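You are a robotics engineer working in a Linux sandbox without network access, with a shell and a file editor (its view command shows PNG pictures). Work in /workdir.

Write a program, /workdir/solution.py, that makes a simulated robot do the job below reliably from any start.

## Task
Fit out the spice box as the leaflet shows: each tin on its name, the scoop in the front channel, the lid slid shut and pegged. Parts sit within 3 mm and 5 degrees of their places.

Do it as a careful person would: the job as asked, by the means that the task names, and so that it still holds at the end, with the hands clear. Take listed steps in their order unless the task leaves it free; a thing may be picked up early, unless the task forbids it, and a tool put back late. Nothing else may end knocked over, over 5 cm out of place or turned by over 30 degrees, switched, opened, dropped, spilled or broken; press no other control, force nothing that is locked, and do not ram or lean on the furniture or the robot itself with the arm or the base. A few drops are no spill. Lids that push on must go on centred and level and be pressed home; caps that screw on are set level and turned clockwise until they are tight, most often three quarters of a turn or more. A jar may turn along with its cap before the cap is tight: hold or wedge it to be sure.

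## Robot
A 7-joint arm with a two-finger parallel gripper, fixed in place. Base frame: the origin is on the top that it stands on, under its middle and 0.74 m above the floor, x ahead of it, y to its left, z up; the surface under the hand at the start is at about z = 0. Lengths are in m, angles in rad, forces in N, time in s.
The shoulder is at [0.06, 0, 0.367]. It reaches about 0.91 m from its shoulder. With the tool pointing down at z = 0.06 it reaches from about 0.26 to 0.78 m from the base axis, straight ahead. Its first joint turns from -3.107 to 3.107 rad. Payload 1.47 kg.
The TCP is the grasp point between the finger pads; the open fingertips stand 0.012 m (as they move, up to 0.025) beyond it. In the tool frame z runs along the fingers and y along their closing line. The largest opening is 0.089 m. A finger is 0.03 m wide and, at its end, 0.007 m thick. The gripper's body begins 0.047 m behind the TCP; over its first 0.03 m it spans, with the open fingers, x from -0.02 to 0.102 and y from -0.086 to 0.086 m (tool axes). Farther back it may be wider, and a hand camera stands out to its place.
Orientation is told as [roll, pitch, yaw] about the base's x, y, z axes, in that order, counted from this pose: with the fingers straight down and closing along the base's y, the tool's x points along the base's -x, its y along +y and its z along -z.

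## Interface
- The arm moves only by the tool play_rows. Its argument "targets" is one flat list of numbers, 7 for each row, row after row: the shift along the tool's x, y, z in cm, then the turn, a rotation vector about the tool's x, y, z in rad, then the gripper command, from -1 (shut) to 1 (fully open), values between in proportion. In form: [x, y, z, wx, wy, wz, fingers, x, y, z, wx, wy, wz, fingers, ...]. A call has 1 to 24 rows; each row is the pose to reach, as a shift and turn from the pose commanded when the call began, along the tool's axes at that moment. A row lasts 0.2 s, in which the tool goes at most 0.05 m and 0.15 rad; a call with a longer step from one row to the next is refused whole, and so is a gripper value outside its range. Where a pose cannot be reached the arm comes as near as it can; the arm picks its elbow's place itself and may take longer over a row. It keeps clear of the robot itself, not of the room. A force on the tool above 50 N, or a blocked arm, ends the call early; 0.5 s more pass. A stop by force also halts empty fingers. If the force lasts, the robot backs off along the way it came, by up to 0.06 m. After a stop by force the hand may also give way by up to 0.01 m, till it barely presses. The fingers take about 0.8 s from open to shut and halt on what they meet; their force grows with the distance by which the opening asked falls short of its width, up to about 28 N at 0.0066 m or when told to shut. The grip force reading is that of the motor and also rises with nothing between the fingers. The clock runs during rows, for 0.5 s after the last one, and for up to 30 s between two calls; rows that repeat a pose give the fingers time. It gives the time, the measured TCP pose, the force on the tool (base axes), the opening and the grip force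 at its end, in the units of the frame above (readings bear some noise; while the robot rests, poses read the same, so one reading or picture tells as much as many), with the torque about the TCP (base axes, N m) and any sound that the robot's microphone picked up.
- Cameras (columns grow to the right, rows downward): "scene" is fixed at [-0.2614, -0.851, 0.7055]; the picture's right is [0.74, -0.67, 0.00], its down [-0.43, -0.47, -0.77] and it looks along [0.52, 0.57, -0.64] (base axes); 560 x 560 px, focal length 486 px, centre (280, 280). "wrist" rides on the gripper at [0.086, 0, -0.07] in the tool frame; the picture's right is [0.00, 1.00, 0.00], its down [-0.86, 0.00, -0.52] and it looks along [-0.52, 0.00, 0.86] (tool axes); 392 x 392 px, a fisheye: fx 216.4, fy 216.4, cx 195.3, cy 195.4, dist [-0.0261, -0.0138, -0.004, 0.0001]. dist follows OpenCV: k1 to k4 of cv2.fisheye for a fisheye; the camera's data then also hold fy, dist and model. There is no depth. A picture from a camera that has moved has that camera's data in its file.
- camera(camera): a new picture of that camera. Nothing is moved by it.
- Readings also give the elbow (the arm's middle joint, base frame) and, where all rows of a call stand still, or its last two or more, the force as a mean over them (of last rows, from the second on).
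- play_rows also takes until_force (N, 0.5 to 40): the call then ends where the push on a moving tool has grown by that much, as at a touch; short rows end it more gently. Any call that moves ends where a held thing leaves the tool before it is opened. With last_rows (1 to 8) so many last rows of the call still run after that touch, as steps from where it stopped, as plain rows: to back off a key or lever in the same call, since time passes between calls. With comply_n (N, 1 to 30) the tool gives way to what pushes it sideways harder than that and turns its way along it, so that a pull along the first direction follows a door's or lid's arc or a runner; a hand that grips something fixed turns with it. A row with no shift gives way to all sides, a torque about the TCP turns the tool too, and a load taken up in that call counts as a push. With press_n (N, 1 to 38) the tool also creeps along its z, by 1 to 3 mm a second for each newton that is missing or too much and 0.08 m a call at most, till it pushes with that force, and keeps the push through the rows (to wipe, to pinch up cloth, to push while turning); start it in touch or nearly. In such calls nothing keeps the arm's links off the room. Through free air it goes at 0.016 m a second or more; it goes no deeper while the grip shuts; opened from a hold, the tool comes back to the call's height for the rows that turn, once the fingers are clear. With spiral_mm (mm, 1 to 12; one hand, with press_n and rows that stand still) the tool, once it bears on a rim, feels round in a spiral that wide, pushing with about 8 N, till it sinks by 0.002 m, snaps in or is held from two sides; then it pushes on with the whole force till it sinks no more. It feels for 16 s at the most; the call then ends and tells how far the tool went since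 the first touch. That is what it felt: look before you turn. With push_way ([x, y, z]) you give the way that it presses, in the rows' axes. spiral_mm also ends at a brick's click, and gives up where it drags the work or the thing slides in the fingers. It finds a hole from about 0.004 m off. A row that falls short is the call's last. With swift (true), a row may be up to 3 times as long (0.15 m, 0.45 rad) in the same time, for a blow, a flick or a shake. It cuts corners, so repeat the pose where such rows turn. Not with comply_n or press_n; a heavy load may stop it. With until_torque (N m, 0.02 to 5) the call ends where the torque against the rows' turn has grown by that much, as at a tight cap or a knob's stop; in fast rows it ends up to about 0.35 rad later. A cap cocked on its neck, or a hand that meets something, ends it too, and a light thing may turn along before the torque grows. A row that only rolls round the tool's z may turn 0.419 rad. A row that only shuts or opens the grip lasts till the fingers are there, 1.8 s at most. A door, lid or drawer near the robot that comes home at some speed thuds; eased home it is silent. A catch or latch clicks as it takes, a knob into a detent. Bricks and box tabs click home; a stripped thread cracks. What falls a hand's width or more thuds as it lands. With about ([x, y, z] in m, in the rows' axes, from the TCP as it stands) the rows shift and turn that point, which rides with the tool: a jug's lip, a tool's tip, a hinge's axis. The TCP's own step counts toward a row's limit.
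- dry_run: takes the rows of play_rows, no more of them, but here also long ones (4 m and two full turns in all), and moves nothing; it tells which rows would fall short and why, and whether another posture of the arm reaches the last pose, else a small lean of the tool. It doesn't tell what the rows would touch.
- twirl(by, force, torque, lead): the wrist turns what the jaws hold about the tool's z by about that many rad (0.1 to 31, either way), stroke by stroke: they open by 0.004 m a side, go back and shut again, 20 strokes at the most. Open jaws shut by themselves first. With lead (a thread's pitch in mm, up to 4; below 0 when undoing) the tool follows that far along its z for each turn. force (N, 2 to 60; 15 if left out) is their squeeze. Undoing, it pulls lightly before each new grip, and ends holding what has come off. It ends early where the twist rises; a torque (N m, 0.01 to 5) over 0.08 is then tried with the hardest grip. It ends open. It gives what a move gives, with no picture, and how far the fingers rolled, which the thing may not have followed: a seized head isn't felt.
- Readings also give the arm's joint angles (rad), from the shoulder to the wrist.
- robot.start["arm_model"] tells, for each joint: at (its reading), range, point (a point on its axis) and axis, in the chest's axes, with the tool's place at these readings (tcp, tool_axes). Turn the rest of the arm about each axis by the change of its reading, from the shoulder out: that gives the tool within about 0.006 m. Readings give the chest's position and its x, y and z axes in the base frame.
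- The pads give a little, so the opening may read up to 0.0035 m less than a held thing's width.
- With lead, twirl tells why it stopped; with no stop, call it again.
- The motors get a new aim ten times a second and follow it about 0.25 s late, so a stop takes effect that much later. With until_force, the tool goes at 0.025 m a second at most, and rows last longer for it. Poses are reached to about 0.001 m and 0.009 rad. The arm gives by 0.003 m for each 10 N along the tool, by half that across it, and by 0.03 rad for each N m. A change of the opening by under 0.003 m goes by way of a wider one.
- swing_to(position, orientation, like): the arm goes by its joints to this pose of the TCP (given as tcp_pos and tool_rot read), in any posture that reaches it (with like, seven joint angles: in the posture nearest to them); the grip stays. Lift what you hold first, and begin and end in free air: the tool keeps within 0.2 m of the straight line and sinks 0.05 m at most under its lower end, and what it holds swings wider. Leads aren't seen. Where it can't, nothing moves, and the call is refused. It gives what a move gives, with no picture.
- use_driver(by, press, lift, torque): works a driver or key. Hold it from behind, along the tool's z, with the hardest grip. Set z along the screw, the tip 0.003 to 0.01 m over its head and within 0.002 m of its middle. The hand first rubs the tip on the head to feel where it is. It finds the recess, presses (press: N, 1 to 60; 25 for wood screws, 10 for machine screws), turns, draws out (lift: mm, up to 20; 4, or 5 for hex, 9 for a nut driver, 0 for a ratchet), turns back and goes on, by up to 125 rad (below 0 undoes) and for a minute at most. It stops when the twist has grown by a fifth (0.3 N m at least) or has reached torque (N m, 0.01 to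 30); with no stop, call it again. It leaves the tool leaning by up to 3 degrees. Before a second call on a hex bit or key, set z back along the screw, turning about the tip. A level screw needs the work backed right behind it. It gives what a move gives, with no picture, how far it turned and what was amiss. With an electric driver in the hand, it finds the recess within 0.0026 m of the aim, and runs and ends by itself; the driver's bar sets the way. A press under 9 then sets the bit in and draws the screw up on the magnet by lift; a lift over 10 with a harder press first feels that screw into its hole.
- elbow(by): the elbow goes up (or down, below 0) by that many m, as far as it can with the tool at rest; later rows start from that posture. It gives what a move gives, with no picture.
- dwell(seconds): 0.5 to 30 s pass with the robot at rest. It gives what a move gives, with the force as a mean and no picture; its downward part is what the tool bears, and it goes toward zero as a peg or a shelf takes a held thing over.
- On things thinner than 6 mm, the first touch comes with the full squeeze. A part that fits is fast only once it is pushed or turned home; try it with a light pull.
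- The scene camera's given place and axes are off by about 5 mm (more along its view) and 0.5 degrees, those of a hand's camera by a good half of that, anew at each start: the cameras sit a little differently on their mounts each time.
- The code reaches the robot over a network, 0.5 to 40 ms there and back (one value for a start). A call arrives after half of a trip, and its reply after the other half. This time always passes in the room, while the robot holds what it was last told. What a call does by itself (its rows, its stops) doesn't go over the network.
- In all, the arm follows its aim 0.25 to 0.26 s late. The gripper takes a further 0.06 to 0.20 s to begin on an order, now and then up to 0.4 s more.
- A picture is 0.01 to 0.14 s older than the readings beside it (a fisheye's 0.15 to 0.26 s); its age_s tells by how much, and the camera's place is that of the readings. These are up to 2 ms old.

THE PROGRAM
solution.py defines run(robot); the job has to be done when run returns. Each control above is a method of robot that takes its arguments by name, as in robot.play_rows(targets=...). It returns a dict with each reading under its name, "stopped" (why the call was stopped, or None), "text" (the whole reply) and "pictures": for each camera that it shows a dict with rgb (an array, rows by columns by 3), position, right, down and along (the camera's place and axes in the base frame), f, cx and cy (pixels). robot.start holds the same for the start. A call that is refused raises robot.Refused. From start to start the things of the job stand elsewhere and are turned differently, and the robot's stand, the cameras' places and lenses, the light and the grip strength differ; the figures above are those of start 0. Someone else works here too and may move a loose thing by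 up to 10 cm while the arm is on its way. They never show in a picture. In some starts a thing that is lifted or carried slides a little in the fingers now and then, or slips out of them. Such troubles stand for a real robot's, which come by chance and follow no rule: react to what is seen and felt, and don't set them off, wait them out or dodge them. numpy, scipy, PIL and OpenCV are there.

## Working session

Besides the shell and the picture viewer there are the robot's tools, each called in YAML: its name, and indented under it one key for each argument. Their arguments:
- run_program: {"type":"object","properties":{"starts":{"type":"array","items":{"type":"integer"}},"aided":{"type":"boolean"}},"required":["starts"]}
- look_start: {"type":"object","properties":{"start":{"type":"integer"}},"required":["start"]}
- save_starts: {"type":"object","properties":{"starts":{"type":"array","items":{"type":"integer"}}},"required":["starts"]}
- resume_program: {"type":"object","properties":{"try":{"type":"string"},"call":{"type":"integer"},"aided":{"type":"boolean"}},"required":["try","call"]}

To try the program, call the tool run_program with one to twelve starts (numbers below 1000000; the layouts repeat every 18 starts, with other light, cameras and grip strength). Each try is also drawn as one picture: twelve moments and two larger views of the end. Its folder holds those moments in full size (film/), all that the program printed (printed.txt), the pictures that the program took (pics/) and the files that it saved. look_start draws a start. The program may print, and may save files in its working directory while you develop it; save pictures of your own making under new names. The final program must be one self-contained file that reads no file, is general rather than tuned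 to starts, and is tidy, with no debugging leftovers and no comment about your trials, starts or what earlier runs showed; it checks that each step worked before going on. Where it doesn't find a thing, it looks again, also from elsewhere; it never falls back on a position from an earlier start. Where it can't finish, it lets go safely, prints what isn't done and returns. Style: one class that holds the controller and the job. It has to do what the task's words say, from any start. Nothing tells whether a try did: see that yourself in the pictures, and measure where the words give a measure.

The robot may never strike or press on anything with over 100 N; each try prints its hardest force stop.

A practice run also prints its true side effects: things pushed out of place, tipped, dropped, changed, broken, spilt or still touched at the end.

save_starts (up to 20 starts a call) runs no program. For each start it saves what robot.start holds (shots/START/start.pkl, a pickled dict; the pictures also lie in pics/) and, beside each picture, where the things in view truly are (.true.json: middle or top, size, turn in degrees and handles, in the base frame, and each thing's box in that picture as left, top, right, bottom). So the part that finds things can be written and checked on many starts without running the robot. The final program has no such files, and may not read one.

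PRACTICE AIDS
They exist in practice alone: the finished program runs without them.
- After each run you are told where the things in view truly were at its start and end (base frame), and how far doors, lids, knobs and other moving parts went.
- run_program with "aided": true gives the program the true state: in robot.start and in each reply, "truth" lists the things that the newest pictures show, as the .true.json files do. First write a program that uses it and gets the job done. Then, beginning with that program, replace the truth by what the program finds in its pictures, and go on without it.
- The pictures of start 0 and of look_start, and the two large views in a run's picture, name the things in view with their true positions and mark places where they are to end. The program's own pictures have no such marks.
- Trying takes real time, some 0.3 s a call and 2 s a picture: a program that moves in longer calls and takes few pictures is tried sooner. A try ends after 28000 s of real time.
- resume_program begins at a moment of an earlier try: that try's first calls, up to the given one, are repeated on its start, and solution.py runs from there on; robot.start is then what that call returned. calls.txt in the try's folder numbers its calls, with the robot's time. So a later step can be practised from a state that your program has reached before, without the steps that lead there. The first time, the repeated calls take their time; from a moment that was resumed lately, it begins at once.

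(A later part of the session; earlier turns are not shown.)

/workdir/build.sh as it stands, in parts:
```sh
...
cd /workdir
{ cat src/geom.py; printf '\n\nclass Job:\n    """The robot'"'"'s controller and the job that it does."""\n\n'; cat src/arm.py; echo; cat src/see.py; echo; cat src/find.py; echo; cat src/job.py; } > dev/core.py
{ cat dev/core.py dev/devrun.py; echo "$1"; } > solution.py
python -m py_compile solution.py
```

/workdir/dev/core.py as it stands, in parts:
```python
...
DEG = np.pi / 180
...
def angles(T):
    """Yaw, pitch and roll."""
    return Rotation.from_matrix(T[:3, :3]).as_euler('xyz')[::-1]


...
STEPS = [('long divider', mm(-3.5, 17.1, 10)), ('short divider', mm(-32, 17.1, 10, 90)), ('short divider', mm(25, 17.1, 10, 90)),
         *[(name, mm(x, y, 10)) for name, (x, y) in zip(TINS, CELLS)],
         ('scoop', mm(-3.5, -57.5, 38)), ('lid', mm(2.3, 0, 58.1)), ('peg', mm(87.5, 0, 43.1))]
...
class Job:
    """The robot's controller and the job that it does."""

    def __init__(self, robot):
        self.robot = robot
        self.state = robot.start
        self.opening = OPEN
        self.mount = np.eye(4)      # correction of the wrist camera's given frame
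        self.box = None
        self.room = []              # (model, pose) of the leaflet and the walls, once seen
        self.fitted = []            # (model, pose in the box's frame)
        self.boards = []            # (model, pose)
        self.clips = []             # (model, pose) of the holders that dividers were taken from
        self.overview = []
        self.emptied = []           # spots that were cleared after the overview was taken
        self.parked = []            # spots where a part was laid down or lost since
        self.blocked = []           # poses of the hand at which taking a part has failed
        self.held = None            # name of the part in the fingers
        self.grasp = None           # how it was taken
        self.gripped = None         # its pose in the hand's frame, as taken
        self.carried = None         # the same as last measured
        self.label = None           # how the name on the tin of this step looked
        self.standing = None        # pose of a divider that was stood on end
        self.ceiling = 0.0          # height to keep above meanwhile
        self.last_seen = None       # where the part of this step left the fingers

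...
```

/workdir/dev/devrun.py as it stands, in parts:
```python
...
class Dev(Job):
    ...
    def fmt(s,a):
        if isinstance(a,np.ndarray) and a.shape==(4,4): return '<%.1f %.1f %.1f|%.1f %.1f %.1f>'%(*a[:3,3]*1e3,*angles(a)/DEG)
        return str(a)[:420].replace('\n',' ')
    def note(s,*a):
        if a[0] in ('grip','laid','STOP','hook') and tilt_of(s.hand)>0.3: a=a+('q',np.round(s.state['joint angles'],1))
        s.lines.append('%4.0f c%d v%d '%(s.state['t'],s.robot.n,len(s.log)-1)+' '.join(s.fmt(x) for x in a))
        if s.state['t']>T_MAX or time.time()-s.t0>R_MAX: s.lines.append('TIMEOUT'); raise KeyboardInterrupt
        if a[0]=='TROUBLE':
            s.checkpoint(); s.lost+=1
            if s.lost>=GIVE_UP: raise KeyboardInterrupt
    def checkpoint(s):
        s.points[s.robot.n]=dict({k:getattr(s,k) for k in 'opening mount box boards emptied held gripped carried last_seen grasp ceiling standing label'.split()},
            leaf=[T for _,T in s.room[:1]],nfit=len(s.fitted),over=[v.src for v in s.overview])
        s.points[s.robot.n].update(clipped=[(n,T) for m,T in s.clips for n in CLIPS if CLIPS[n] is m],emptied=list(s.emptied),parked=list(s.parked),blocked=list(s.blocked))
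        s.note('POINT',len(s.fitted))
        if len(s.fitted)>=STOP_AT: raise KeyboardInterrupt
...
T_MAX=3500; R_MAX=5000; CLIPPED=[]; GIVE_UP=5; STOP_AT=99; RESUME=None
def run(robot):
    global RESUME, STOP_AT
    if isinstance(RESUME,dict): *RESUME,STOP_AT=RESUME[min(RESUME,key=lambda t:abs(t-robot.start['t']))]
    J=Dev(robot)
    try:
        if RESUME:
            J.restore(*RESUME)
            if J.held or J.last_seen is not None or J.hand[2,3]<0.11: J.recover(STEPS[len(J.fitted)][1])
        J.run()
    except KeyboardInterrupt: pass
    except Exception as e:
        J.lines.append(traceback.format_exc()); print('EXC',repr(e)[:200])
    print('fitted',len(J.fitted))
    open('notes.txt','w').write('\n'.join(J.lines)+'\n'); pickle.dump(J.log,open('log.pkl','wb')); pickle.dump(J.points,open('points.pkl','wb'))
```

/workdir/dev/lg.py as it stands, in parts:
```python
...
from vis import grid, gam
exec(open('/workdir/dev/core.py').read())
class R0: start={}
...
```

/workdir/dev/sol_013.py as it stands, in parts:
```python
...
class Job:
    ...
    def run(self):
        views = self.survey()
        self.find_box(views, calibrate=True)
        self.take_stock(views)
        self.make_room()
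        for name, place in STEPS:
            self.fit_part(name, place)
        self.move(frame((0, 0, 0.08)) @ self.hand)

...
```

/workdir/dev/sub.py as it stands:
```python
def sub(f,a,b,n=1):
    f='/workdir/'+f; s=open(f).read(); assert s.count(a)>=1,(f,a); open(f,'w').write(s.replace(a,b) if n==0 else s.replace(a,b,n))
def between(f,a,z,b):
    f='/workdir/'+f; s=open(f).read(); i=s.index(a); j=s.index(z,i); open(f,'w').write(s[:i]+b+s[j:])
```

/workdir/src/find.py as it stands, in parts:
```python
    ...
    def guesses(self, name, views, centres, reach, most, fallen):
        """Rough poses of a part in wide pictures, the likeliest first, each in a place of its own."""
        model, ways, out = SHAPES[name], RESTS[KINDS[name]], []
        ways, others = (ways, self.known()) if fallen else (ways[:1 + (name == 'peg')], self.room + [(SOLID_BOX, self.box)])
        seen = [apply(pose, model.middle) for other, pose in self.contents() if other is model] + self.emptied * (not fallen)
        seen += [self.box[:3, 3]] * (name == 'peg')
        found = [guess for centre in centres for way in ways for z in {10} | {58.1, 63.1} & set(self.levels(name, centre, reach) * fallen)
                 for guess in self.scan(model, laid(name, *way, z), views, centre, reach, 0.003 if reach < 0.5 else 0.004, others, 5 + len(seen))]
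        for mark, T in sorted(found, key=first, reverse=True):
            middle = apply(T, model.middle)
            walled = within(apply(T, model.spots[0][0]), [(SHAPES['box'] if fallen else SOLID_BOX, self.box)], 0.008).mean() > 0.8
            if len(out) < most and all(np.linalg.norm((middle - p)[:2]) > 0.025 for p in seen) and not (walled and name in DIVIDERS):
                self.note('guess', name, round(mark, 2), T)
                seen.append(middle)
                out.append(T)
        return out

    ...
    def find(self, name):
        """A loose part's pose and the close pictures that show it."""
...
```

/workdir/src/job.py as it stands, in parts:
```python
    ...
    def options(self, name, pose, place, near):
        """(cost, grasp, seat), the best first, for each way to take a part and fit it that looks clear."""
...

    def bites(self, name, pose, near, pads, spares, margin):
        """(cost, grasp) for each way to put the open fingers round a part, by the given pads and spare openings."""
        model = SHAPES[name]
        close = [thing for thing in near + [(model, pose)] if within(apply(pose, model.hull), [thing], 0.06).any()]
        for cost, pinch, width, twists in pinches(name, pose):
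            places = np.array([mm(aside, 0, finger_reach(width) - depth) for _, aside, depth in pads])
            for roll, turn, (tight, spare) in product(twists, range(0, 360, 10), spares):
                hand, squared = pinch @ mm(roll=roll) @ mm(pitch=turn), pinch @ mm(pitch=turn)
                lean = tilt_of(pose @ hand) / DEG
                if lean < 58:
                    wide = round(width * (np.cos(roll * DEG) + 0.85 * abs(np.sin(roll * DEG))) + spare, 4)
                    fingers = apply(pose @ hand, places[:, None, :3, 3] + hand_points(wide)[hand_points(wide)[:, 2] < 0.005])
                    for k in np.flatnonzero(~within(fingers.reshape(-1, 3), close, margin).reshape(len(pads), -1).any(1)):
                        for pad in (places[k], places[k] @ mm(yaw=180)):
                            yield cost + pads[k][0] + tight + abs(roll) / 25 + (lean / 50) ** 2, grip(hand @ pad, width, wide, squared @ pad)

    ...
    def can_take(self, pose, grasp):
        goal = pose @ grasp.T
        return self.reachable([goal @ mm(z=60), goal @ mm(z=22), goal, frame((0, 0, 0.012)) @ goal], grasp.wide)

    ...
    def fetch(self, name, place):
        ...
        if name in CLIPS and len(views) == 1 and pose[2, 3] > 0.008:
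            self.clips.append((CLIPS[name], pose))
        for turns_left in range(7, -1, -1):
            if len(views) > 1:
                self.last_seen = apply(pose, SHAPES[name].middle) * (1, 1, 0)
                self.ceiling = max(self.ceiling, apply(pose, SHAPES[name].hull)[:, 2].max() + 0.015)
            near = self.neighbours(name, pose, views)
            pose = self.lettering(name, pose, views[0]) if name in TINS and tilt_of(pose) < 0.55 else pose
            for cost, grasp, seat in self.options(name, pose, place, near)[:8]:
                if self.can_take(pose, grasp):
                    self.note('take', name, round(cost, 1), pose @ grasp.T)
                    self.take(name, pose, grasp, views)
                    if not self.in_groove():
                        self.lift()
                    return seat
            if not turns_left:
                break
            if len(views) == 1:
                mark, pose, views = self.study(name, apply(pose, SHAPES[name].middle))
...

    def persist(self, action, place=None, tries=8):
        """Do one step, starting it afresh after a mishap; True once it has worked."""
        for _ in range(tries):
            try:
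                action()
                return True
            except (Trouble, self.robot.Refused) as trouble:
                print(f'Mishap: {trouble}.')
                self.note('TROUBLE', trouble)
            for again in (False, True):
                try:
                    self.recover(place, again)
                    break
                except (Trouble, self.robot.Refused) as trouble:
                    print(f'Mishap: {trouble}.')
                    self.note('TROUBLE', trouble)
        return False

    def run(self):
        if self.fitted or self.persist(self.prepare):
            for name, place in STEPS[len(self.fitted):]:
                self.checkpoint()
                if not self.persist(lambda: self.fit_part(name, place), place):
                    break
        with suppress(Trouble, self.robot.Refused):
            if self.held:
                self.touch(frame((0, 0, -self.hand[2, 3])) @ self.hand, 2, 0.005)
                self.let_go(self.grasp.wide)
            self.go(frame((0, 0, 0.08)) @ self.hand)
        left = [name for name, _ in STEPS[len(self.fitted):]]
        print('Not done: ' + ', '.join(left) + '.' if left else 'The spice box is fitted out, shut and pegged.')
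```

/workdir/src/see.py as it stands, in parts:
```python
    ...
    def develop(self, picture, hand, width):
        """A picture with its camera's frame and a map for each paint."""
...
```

```bash
cd /workdir && cat src/see.py
```

```text
    # ---------------------------------------------------------------- pictures

    def develop(self, picture, hand, width):
        """A picture with its camera's frame and a map for each paint."""
        rgb = picture['rgb'].astype(np.float32)
        log = np.log(cv2.GaussianBlur(rgb, (0, 0), 0.6) + 6)
        hue = np.stack([log[..., 0] - log[..., 1], log[..., 1] - log[..., 2], log.mean(2)], 2)
        hue -= np.median(hue[350:385, 120:270], axis=(0, 1))
        apart = (hue[:, :, None] - np.array(list(PAINTS.values()), np.float32)) / (0.06, 0.12, 0.45)
        label = (apart ** 2).sum(3).argmin(2)
        gx, gy = (cv2.Sobel(log, -1, *way) / 8 for way in ((1, 0), (0, 1)))
        grain = np.dstack([(gx ** 2 - gy ** 2).sum(2), (2 * gx * gy).sum(2)]) / ((gx ** 2 + gy ** 2).sum(2, keepdims=True) + 0.08 ** 2)
        camera = np.eye(4)
        u, _, v = np.linalg.svd(np.array([picture['right'], picture['down'], picture['along']]).T)
        camera[:3, :3], camera[:3, 3] = u @ v, picture['position']
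        return SimpleNamespace(
            rgb=rgb, hue=hue, grain=cv2.GaussianBlur(grain, (0, 0), 0.8), camera=camera, hand=hand, width=width, dist=picture['dist'],
            focal=np.array([picture['f'], picture.get('fy', picture['f'])]), centre=np.array([picture['cx'], picture['cy']]),
            paint={name: cv2.GaussianBlur((label == k).astype(np.float32), (0, 0), 0.6) for k, name in enumerate(PAINTS)})

    def eye(self, view):
        return (view.camera @ self.mount)[:3, 3]

    def project(self, view, points, mount=None):
        c = apply(inv(view.camera @ (self.mount if mount is None else mount)), points)
        r = np.hypot(c[..., 0], c[..., 1]) + 1e-9
        a = np.arctan2(r, c[..., 2])
        bent = a * np.polyval([*view.dist[::-1], 1], np.minimum(a, 1.3) ** 2)
        return view.centre + view.focal * c[..., :2] * (bent / r)[..., None]

    @staticmethod
    def sample(image, pixels, how=cv2.INTER_LINEAR):
        flat = pixels.reshape(len(pixels), -1, 2).astype(np.float32)
        values = cv2.remap(image, flat[..., 0], flat[..., 1], how)
        return values.reshape(pixels.shape[:-1] + image.shape[2:])

    @staticmethod
    def hidden(eye, points, blocks, drums=()):
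        """Which points lie behind the blocks or drums, as seen from the eye."""
        ray = np.ascontiguousarray((points - eye).reshape(-1, 3).T)
        ray[np.abs(ray) < 1e-9] = 1e-9
        cuts = (np.reshape(blocks, (-1, 2, 3)) - eye)[..., None] / ray
        enter, leave = np.minimum(cuts[:, 0], cuts[:, 1]).max(1), np.maximum(cuts[:, 0], cuts[:, 1]).min(1)
        out = ((enter < leave) & (leave > 0) & (enter < 0.996)).any(0)
        for r, z0, z1 in drums:
            a, b = (z0 - eye[2]) / ray[2], (z1 - eye[2]) / ray[2]
            level = ray[0] ** 2 + ray[1] ** 2
            nearest = -(eye[:2] @ ray[:2]) / level
            chord = np.sqrt(np.maximum(nearest ** 2 - (eye[:2] @ eye[:2] - (0.96 * r) ** 2) / level, 0))
            enter, leave = np.maximum(np.minimum(a, b), nearest - chord), np.minimum(np.maximum(a, b), nearest + chord)
            out |= (enter < leave) & (leave > 0) & (enter < 0.996)
        return out.reshape(points.shape[:-1])

    def in_sight(self, view, points, others=()):
        """Which points are in the picture and not behind the hand, the robot's plate or the other things."""
        eye, pixels = self.eye(view), self.project(view, points)
        seen = (np.abs(pixels - 195.5).max(-1) < 190) & (np.linalg.norm(pixels - 195.5, axis=-1) < 208)
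        w = view.width / 2
        hand = [((-0.017, w + 0.0003, -0.03), (0.017, w + 0.012, 0.06)), ((-0.017, -w - 0.012, -0.03), (0.017, -w - 0.0003, 0.06)),
                ((-0.018, w + 0.003, -0.002), (0.018, w + 0.025, 0.06)), ((-0.018, -w - 0.025, -0.002), (0.018, -w - 0.003, 0.06)),
                ((-0.03, -0.09, 0.04), (0.03, 0.09, 0.2))]
        for T, blocks, drums in [(view.hand, np.array(hand), ()), (np.eye(4), [PLATE], ())] + [(T, s.blocks, s.drums) for s, T in others]:
            seen &= ~self.hidden(local(T, eye), local(T, points), blocks, drums)
        return seen

    def backed(self, view, points, others):
        """Which points are seen against one of the other things, so that their paint tells nothing."""
        eye, out = self.eye(view), np.zeros(points.shape[:-1], bool)
        for model, T in others:
            out |= self.hidden(local(T, eye), local(T, eye + 2 * (points - eye)), model.blocks, model.drums)
        return out

    def edges(self, model, eye):
        """Middles and half spans of the edge pieces that the thing turns to an eye, in its own frame."""
        sight = (eye - model.middle) / np.linalg.norm(eye - model.middle)
        shown = model.normals @ sight >= 0.62 * np.abs(model.normals).sum(1)
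        mid, half = [model.mid[shown]], [model.half[shown]]
        for r, z0, z1 in model.drums:
            if np.hypot(*eye[:2]) > 1.2 * r + 0.3 * abs(eye[2] - z1):
                for side in (-1, 1):
                    a = np.arctan2(eye[1], eye[0]) + side * np.arccos(r / np.hypot(*eye[:2]))
                    mid.append(lattice([r * np.cos(a)], [r * np.sin(a)], np.linspace(z0, z1, 7)[1::2]))
                    half.append(np.tile((0, 0, (z1 - z0) / 7), (3, 1)))
        mid, half = np.vstack(mid), np.vstack(half)
        free = ~self.hidden(eye, mid, model.blocks, model.drums)
        return mid[free], half[free]

    def beside(self, model, points, eye):
        """Those of the points that an eye sees clear of the thing's outline."""
        body = grown(model, 0.0025)
        return points[~self.hidden(eye, eye + 2 * (points - eye), body.blocks, body.drums)]

    def trace(self, view, model, T, reach, others):
        """Look for the model's edges within reach pixels: points, pixels found, normals and weights."""
        mid, half = self.edges(model, local(T, self.eye(view)))
        span = apply(T, mid[:, None] + half[:, None] * np.linspace(-1, 1, 7)[:, None])
        line = self.project(view, span)
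        along = line[:, -1] - line[:, 0]
        keep = self.in_sight(view, span[:, ::3], others).all(1) & (np.linalg.norm(along, axis=1) > 0.3)
        mid, line, along = mid[keep], line[keep], along[keep]
        if not len(mid):
            return mid, np.zeros((0, 2)), np.zeros((0, 2)), np.zeros(0)
        normal = along[:, ::-1] * (-1, 1) / np.linalg.norm(along, axis=1)[:, None]
        s = np.arange(-reach - 1.75, reach + 1.76, 0.25)
        profile = self.sample(view.rgb, line[:, :, None] + normal[:, None, None] * s[:, None], cv2.INTER_CUBIC).mean(1)
        slope = 4 * np.linalg.norm(gaussian_filter1d(profile, 2.4, axis=1, order=1), axis=2)[:, 6:-6]
        before, at, after, s = slope[:, :-2], slope[:, 1:-1], slope[:, 2:], s[7:-7]
        merit = np.where((at >= before) & (at > after), np.sqrt(at) * np.exp(-0.5 * (s / reach) ** 2), 0)
        i, k = np.arange(len(mid)), merit.argmax(1)
        before, at, after = before[i, k], at[i, k], after[i, k]
        offset = s[k] + np.clip(0.125 * (before - after) / (before - 2 * at + after - 1e-9), -0.25, 0.25)
        weight = np.where(merit[i, k] > 0, np.clip((at - 1.5) / 6, 0, 1), 0)
        return mid, line[:, 3] + normal * offset[:, None], normal, weight

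    def fit(self, model, T, views, play, others=(), pivot=None, reaches=(3, 2, 1.5), singly=()):
        """Move the model onto its edges; play gives the likely error in mm and degrees along the pivot's axes.

        Given the poses that each view shows singly, the camera's mount is corrected until they agree.
        """
        pivot = T if pivot is None else pivot
        scale = np.r_[play, np.array([4, 4, 7, 0.4, 0.4, 0.4]) * bool(singly)] * np.tile(np.repeat([MM, DEG], 3), 2)
        free = np.flatnonzero(scale)
        mount, x = self.mount, np.zeros(12)

        def placed(x):
            return pivot @ twist((x * scale)[:6]) @ inv(pivot) @ T, mount @ twist((x * scale)[6:])

        def misses(x):
            pose, camera = placed(x)
            return np.concatenate([((self.project(v, apply(pose, mid), camera) - found) * normal).sum(1)
                                   for v, (mid, found, normal, _) in zip(views, traces)])

        for reach in reaches:
            traces = [self.trace(v, model, pose, reach, others) for v, pose in zip(views, singly or [placed(x)[0]] * len(views))]
            weight = np.concatenate([t[3] for t in traces])
            slopes = np.stack([misses(x + 0.01 * np.eye(12)[k]) - misses(x) for k in free], 1) / 0.01
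            for _ in range(6):
                miss = misses(x)
                w = weight / (1 + (miss / (0.25 * reach)) ** 2) / 0.6 ** 2
                x[free] -= np.linalg.solve(slopes.T @ (slopes * w[:, None]) + np.eye(len(free)), slopes.T @ (w * miss) + x[free])
            self.mount, singly = placed(x)[1], ()
        return placed(x)[0]

    def hits(self, model, T, views, others=()):
        """For each piece of an edge that is in sight, how clearly the pictures show it there."""
        out = []
        for view in views:
            mid, found, _, weight = self.trace(view, model, T, 1.5, others)
            out += list(np.minimum(1, 2 * weight) * (np.linalg.norm(found - self.project(view, apply(T, mid)), axis=1) < 0.8))
        return out

    def support(self, model, T, views, others=()):
        """How well the pictures bear a pose out, by edges and by paints, each from 0 to 1."""
        hits, shares = self.hits(model, T, views, others), []
        for points, paints, sign in model.spots:
            values = []
            for view in views:
                world = apply(T, points if sign > 0 else self.beside(model, points, local(T, self.eye(view))))
                if not len(world):
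                    continue
                shown = sum(self.sample(view.paint[p], self.project(view, world)) for p in paints)
                shown[self.backed(view, world, others if sign < 0 else ())] = 0.2
                values += list(shown[self.in_sight(view, world, others)])
            shares.append(np.mean(values) if values else 0.5)
        return (np.mean(hits), self.blend(model, shares)) if len(hits) >= 6 else (0.0, 0.0)

    @staticmethod
    def blend(model, shares):
        """One mark for the shares of each group of spots that show their paint."""
        inside = [0.05 + share for share, (_, _, sign) in zip(shares, model.spots) if sign > 0]
        outside = [1 - 0.8 * share for share, (_, _, sign) in zip(shares, model.spots) if sign < 0]
        return np.prod(inside, axis=0) ** (1 / len(inside)) * np.prod(outside, axis=0)

    def scan(self, model, rest, views, centre, reach, cell, others=(), most=3):
        """The likeliest poses within reach of a centre, for a thing that rests as given but for its yaw."""
        zenith = local(rest, rest[:3, 3] + (1e-4, 0, 5.0))
        mid, half = self.edges(model, zenith)
        mid, half = apply(rest, mid), half @ rest[:3, :3].T
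        level = np.abs(half[:, 2]) < 0.85 * np.linalg.norm(half, axis=1)
        mid, half = mid[level], half[level]
        probes = [(p, 'edge', 0, np.exp(-2j * (np.arctan2(h[1], h[0]) + np.pi / 2)) / len(mid)) for p, h in zip(mid, half)]
        for group, (points, paints, sign) in enumerate(model.spots, 1):
            points = points if sign > 0 else self.beside(model, points, zenith)
            probes += [(p, (sign, *paints), group, 1 / len(points)) for p in apply(rest, points)]
        places = np.array([probe[0] for probe in probes])
        layers = np.round(places[:, 2] / cell).astype(int)
        size = np.hypot(*places[:, :2].T).max()
        n, pad = int(reach / cell), int(size / cell) + 2
        ticks = np.arange(-n - pad, n + pad + 1) * cell
        ground = np.stack(np.meshgrid(centre[0] + ticks, centre[1] + ticks, [0.0]), -1)[:, :, 0]
        fields = {}
        for z in set(layers):
            plane = ground + (0, 0, z * cell)
            kinds = {probe[1] for probe, layer in zip(probes, layers) if layer == z}
            total, count = dict.fromkeys(kinds, 0), 0.25
            for view in views:
                pixels = self.project(view, plane)
                seen = self.in_sight(view, plane[::3, ::3], others).astype(np.float32)
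                seen = cv2.erode(cv2.resize(seen, plane.shape[:2]), np.ones((2, 2)))
                seen *= ((self.eye(view)[2] - z * cell) / np.linalg.norm(plane - self.eye(view), axis=2)).astype(np.float32) ** 2
                count = count + seen
                for kind in kinds:
                    if kind == 'edge':
                        flat = cv2.GaussianBlur(self.sample(view.rgb, pixels), (0, 0), 0.7)
                        gx, gy = cv2.Sobel(flat, -1, 1, 0) / 8, cv2.Sobel(flat, -1, 0, 1) / 8
                        value = ((gx + 1j * gy) ** 2).sum(2) / ((gx ** 2 + gy ** 2).sum(2) + 8.0 ** 2)
                    else:
                        value = self.sample(sum(view.paint[p] for p in kind[1:]), pixels)
                        if kind[0] < 0:
                            value[cv2.resize(self.backed(view, plane[::3, ::3], others).astype(np.uint8), plane.shape[:2]) > 0] = 0.2
                    total[kind] = total[kind] + seen * value
            fields.update({(z, kind): total[kind] / count for kind in kinds})
        period = model.period if tilt_of(rest) < 0.1 else 2 * np.pi
        best, best_yaw = np.full((2 * n + 1,) * 2, -1, np.float32), np.zeros((2 * n + 1,) * 2, np.float32)
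        for yaw in np.linspace(0, period, max(1, round(period * size / cell / 1.5)), endpoint=False):
            sums = np.zeros((len(model.spots) + 1, *best.shape), np.float32)
            corners = pad + np.round(apply(frame(yaw=yaw), places)[:, :2] / cell).astype(int)
            for (col, row), z, (_, kind, group, share) in zip(corners, layers, probes):
                patch = fields[z, kind][row:row + len(best), col:col + len(best)]
                sums[group] += patch * np.float32(share) if group else (patch * np.complex64(share * np.exp(-2j * yaw))).real
            score = (0.25 + sums[0]) * self.blend(model, sums[1:])
            best_yaw[score > best] = yaw
            best = np.maximum(best, score)
        found = []
        for _ in range(most):
            row, col = np.unravel_index(best.argmax(), best.shape)
            found.append((float(best[row, col]), frame(ground[pad + row, pad + col], best_yaw[row, col]) @ rest))
            cv2.circle(best, (int(col), int(row)), int(np.clip(0.5 * size, 0.01, 0.03) / cell), -1, -1)
        return found

    def foreign(self, view, ends, things):
        """Which straight pieces, given by their ends, are seen right on an edge of some known things."""
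        corners = np.array([apply(T, lattice(*block.T)) for model, T in things for block in model.blocks])
        edges = corners[:, [(i, i + k) for i in range(8) for k in (1, 2, 4) if not i & k]].reshape(-1, 2, 3)
        edges, rays = unit(edges - self.eye(view)), unit(ends - self.eye(view))
        normals = unit(np.cross(edges[:, 0], edges[:, 1]))
        between = (rays.mean(1) @ np.cross(normals, edges[:, 0]).T > 0) & (rays.mean(1) @ np.cross(edges[:, 1], normals).T > 0)
        return (between & (np.abs(rays @ normals.T).max(1) < 0.006)).any(1)

    def strokes(self, view, things):
        """The straight edges in a picture, each as the rays to its two ends, but for those of some known things."""
        camera, ticks = view.camera @ self.mount, np.arange(-1.5, 1.5, 0.005)
        flat = self.sample(view.rgb, self.project(view, apply(camera, lattice(ticks, ticks, [1]).reshape(len(ticks), -1, 3))), cv2.INTER_CUBIC)
        ends = cv2.createLineSegmentDetector().detect((22 * np.sqrt(flat[..., 0].clip(0, 134))).astype(np.uint8))[0].reshape(-1, 2, 2)
        ends = ends[np.linalg.norm(ends[:, 0] - ends[:, 1], axis=1) > 14]
        ends = apply(camera, np.dstack([ticks[0] + 0.005 * ends[..., ::-1], np.ones((len(ends), 2))]))
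        return unit(ends[~self.foreign(view, ends, things)] - self.eye(view))

    def edginess(self, views, points, directions):
        """For each picture, how clearly it shows an edge at some points, running in some directions."""
        out = []
        for view in views:
            pixels = self.project(view, points)
            way = unit(self.project(view, points + 0.001 * directions) - pixels) @ (1, 1j)
            out.append(-(self.sample(view.grain, pixels) @ (1, 1j) * np.conj(way) ** 2).real)
        return np.array(out)

    def free_edges(self, views, point, things):
        """Straight edges that two pictures place in free air near a point and all bear out, as their ends; the clearest first."""
        found = []
        for (a, rays), (b, others) in permutations([(view, self.strokes(view, things)) for view in views], 2):
            normals = unit(np.cross(others[:, 0], others[:, 1]))
            depth = (normals @ (self.eye(b) - self.eye(a))) / (rays @ normals.T)
            ends = self.eye(a) + (depth[..., None] * rays[:, :, None]).transpose(0, 2, 1, 3)
            seen = unit(ends.mean(2) - self.eye(b))
            good = (((seen - others[:, 0]) * (others[:, 1] - seen)).sum(2) > 0) & (depth > 0).all(1)
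            good &= (np.linalg.norm(ends - point, axis=3) < 0.18).all(2) & (np.abs(unit(np.cross(rays[:, 0], rays[:, 1])) @ normals.T) < 0.99)
            found.append(ends[good])
        ends = np.vstack(found)
        along = ends[:, :1] + np.linspace(0.05, 0.95, 12)[:, None] * np.diff(ends, axis=1)
        merit = self.edginess(views, along, unit(np.diff(ends, axis=1))).mean(2).mean(0) * np.linalg.norm(ends[:, 0] - ends[:, 1], axis=1).clip(0, 0.09) ** 0.5
        merit[within(along.reshape(-1, 3), things, 0.002).reshape(len(ends), -1).mean(1) > 0.5] = 0
        return ends[np.argsort(-merit)[:min(40, (merit > 0).sum())]]

    def shade(self, views, points):
        """The mean log brightness at some points."""
        values = [self.sample(v.hue, self.project(v, points))[self.in_sight(v, points), 2] for v in views]
        return np.mean(np.concatenate(values)) if sum(map(len, values)) else np.nan

    def greyest(self, T, view):
        """The scoop's pose, shifted to where its outline covers the least of the box's brown wood."""
        top = MM * np.vstack([lattice(range(-54, 20, 2), (-4.5, -2, 2, 4.5), (12,)), lattice(range(21, 34, 2), range(-9, 10, 3), (12,)),
                              lattice(range(34, 55, 2), range(-9, 10, 3), (1,))])
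        shifts = MM * lattice(np.arange(-28, 28.1, 0.5), np.arange(-4, 4.1, 0.5), [0])
        brown = self.sample(view.hue, self.project(view, apply(T, shifts[:, None] + top)))[..., 0]
        return T @ frame(shifts[np.clip(brown, 0.1, 0.3).mean(1).argmin()])

    def notches_right(self, name, T, views):
        """A divider's pose, turned over if its notches show on the other edge."""
        _, notches, mouth = DIVIDERS[name]
        spots = np.r_[lattice(notches, (-2.4, 2.4), 22 + (mouth - 22) * np.array([0.4, 0.6, 0.8])), lattice(notches, (0,), (mouth,))]
        trios = MM * (spots[:, None] + lattice((-7, 0, 7), (0,), (0,)))

        def contrast(pose):
            gaps = [0]
            for view in views:
                clear = ~self.hidden(local(pose, self.eye(view)), trios, SHAPES[name].blocks) & self.in_sight(view, apply(pose, trios), self.known())
                hue = self.sample(view.hue, self.project(view, apply(pose, trios)))[clear.all(1)]
                gaps += list(np.linalg.norm(hue[:, ::2] - hue[:, 1:2], axis=2).min(1))
            return np.mean(gaps) * (1.3 if tilt_of(pose) < 0.5 else 1)
        self.note('notches', round(contrast(T), 3), round(contrast(T @ mm(z=44, roll=180)), 3))
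        return max(T, T @ mm(z=44, roll=180), key=contrast)

    def tin_top(self, pose, view):
        """The brightness all over a tin's top, two pixels to the mm."""
        ticks = np.arange(-24, 24.1, 0.5)
        return self.sample(view.rgb, self.project(view, apply(pose, MM * lattice(ticks, ticks, [30]).reshape(97, 97, 3))), cv2.INTER_CUBIC).mean(2)

    def band(self, top, yaw, low, high, half=12):
        """A strip of a tin's top, turned by a yaw in degrees, between two distances from its middle."""
        points = apply(mm(yaw=yaw), lattice(np.arange(-half, half + 0.1, 0.5), np.arange(low, high + 0.1, 0.5), [0]))
        return self.sample(top, 2 * points[:, 1::-1] + 48, cv2.INTER_CUBIC).reshape(4 * half + 1, -1)

    def ink(self, name, pose, view):
        way = cv2.MORPH_BLACKHAT if TINS[name] in ('white', 'yellow') else cv2.MORPH_TOPHAT
        return cv2.morphologyEx(np.log(self.tin_top(pose, view).clip(0) + 10), way, cv2.getStructuringElement(cv2.MORPH_ELLIPSE, (11, 11)))

    def lettering(self, name, pose, view):
        """A tin's pose turned so that its name reads from -y, as the labels in the box do; the name's look is kept."""
        top, ink = self.tin_top(pose, view), self.ink(name, pose, view)
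        fine = np.abs(top - cv2.GaussianBlur(top, (0, 0), 2.5))
        rough = max(range(0, 360, 2), key=lambda yaw: np.sqrt(np.abs(self.band(fine, yaw, -16.5, -11.5))).mean())
        yaw = max(rough + np.arange(-12, 12.1, 0.5), key=lambda yaw: (np.diff(self.band(ink, yaw, -19.5, -9).mean(0)) ** 2).sum())
        self.label = self.band(ink, yaw, -17.5, -10.5, 13)
        return pose @ mm(yaw=yaw)

    def relettering(self, name, pose, view):
        """A tin's pose turned a little, so that its name shows where it did before the tin was taken."""
        ink = self.ink(name, pose, view)
        match, yaw = max((cv2.matchTemplate(self.band(ink, yaw, -19, -9, 15), self.label, cv2.TM_CCOEFF_NORMED).max(), yaw) for yaw in np.arange(-15, 15.1, 0.5))
        return pose @ mm(yaw=yaw * (match > 0.5))

    def hole_last(self, T, views):
        """A lid's pose turned so that its x runs toward the end with the peg hole."""
        def dip(pose):
            return self.shade(views, apply(pose, MM * ring(1, 4, 4, 85))) - self.shade(views, apply(pose, MM * lattice([85], (-8, 8), [5])))
        return min(T, T @ mm(yaw=180), key=lambda pose: np.nan_to_num(dip(pose), nan=-0.25))
```

```bash
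cd /workdir && cat > /tmp/e.py <<'EOF'
exec(open('/workdir/dev/sub.py').read())
sub('src/geom.py',"""    return Rotation.from_matrix(T[:3, :3]).as_euler('xyz')[::-1]""","""    return np.arctan2([T[1, 0], -T[2, 0], T[2, 1]], [T[0, 0], np.hypot(T[0, 0], T[1, 0]), T[2, 2]])""")
sub('dev/devrun.py',"*angles(a)/DEG)","*Rotation.from_matrix(a[:3,:3]).as_euler('xyz')[::-1]/DEG)")
sub('dev/devrun.py',"""            s.checkpoint(); s.lost+=1""","""            if not isinstance(a[1],(Trouble,s.robot.Refused)): s.lines.append(traceback.format_exc()); print('EXC')
            s.checkpoint(); s.lost+=1""")
sub('src/arm.py',"""        self.state = robot.start
""","""        self.state = robot.start
        # A picture that shows too little ends a fit with one of the last three.
        self.mishaps = (Trouble, robot.Refused, ValueError, IndexError, cv2.error)
""")
f='src/job.py'
sub(f,"except (Trouble, self.robot.Refused) as trouble","except self.mishaps as trouble",0)
sub(f,"with suppress(Trouble, self.robot.Refused):","with suppress(*self.mishaps):")
sub(f,"""            for cost, grasp, seat in self.options(name, pose, place, near)[:8]:
                if self.can_take(pose, grasp):
                    self.note('take', name, round(cost, 1), pose @ grasp.T)""","""            for _, grasp, seat in self.options(name, pose, place, near)[:8]:
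                if self.can_take(pose, grasp):
                    self.note('take', name, round(_, 1), pose @ grasp.T)""")
sub(f,"tries=8):","tries=10):")
sub('src/find.py',"""        for mark, T in sorted(found, key=first, reverse=True):""","""        for _, T in sorted(found, key=first, reverse=True):""")
sub('src/find.py',"self.note('guess', name, round(mark, 2), T)","self.note('guess', name, round(_, 2), T)")
EOF
python /tmp/e.py
cat > final.py <<'EOF'
"""Build the final solution.py from dev/core.py: no notes, no checkpoints."""
import ast, subprocess, re
subprocess.run(['/workdir/build.sh', ''], check=True)
src = open('/workdir/dev/core.py').read()
drop = set()
for n in ast.walk(ast.parse(src)):
    if isinstance(n, ast.Expr) and isinstance(n.value, ast.Call) and getattr(n.value.func, 'attr', '') in ('note', 'checkpoint'):
        drop |= set(range(n.lineno, n.end_lineno + 1))
out = ''.join(l for i, l in enumerate(src.splitlines(True), 1) if i not in drop)
for a, b in (('if self.fitted or self.persist(self.prepare):', 'if self.persist(self.prepare):'),
             ('for name, place in STEPS[len(self.fitted):]:\n                if not', 'for name, place in STEPS:\n                if not')):
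    assert a in out, a
    out = out.replace(a, b)
out += '\n\ndef run(robot):\n    Job(robot).run()\n'
tree = ast.parse(out)
words = re.findall(r'\w+', out)
for n in ast.walk(tree):
    if isinstance(n, ast.FunctionDef):
        if words.count(n.name) < 2 and n.name != '__init__': print('unused def', n.name)
        names = [x for x in ast.walk(n) if isinstance(x, ast.Name)]
        loads = {x.id for x in names if isinstance(x.ctx, ast.Load)}
        for v in {x.id for x in names if isinstance(x.ctx, ast.Store)} | {a.arg for a in n.args.args}:
            if v not in loads and v not in ('_',): print('unused', v, 'in', n.name)
for n in tree.body:
    for v in [a.asname or a.name for a in getattr(n, 'names', [])] + [t.id for t in getattr(n, 'targets', []) if isinstance(t, ast.Name)]:
        if words.count(v) < 2: print('unused global', v)
open('/workdir/solution.py', 'w').write(out)
print(len(out.splitlines()), 'lines; longest', max(map(len, out.splitlines())), '; over 140:', sum(len(l) > 140 for l in out.splitlines()))
EOF
python final.py; grep -n -i "note\|truth\|open(" solution.py | head
```

```text
unused self in develop
unused self in bites
2030 lines; longest 161 ; over 140: 38
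444:        """Note that the held part is no longer in the fingers, and where that happened; returns its name."""
```

```bash
cd /workdir && python - <<'EOF'
exec(open('/workdir/dev/sub.py').read())
sub('src/see.py',"    def develop(self, picture","    @staticmethod\n    def develop(picture")
sub('src/job.py',"    def bites(self, name","    @staticmethod\n    def bites(name")
EOF
python final.py; cp solution.py final_a.py; cat dev/fin.py
```

```text
2032 lines; longest 161 ; over 140: 38
# final truth of each part in the true box frame, from the last pictures that showed it
exec(open('/workdir/dev/lg.py').read())
import glob,re
for d in sorted(glob.glob(f'/workdir/runs/{sys.argv[1]}_*'),key=lambda d:int(d.split('start')[-1])):
    L=pickle.load(open(d+'/log.pkl','rb')); last={}
    for l in L:
        T={t['name']:t for t in l['truth'] or []}
        if 'spice box' not in T: continue
        b=T['spice box']; B=frame([*b['centre'][:2],0],np.radians(b['yaw']))
        if turn_of(inv(B)@l['box'] if l['box'] is not None else np.eye(4))>2: B=B@mm(yaw=180)
        for t in l['truth']:
            for k,(n,P) in enumerate(STEPS):
                if n in t['name'] and not (n=='lid' and 'peg' in t['name']) and 'board' not in t['name'] and l['nfit']>=k and not l['held']==n:
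                    e=(apply(inv(B),np.array(t['centre']))-P[:3,3])[:2]*1e3
                    if np.hypot(*e)<20:
                        y=np.degrees(np.radians(t['yaw'])-angles(B@P)[0]); per=180 if 'divider' in n else 360
                        last[k]='%s(%.0f,%.0f|%.0f%s)'%(n[:3],*e,(y+per/2)%per-per/2,' T%d'%t['tilt'] if t['tilt']>1 else '')
    N=open(d+'/notes.txt').read()
    print(d.split('/')[-1],'t',int(L[-1]['t']),' '.join(last.get(k,'-') for k in range(11)).replace('-0','0'))
    for line in N.split('\n'):
        if re.search('TROUBLE|STOP|SOUND|unwound|Traceback|Error|park|hook',line): print('     ',line[:150])
```

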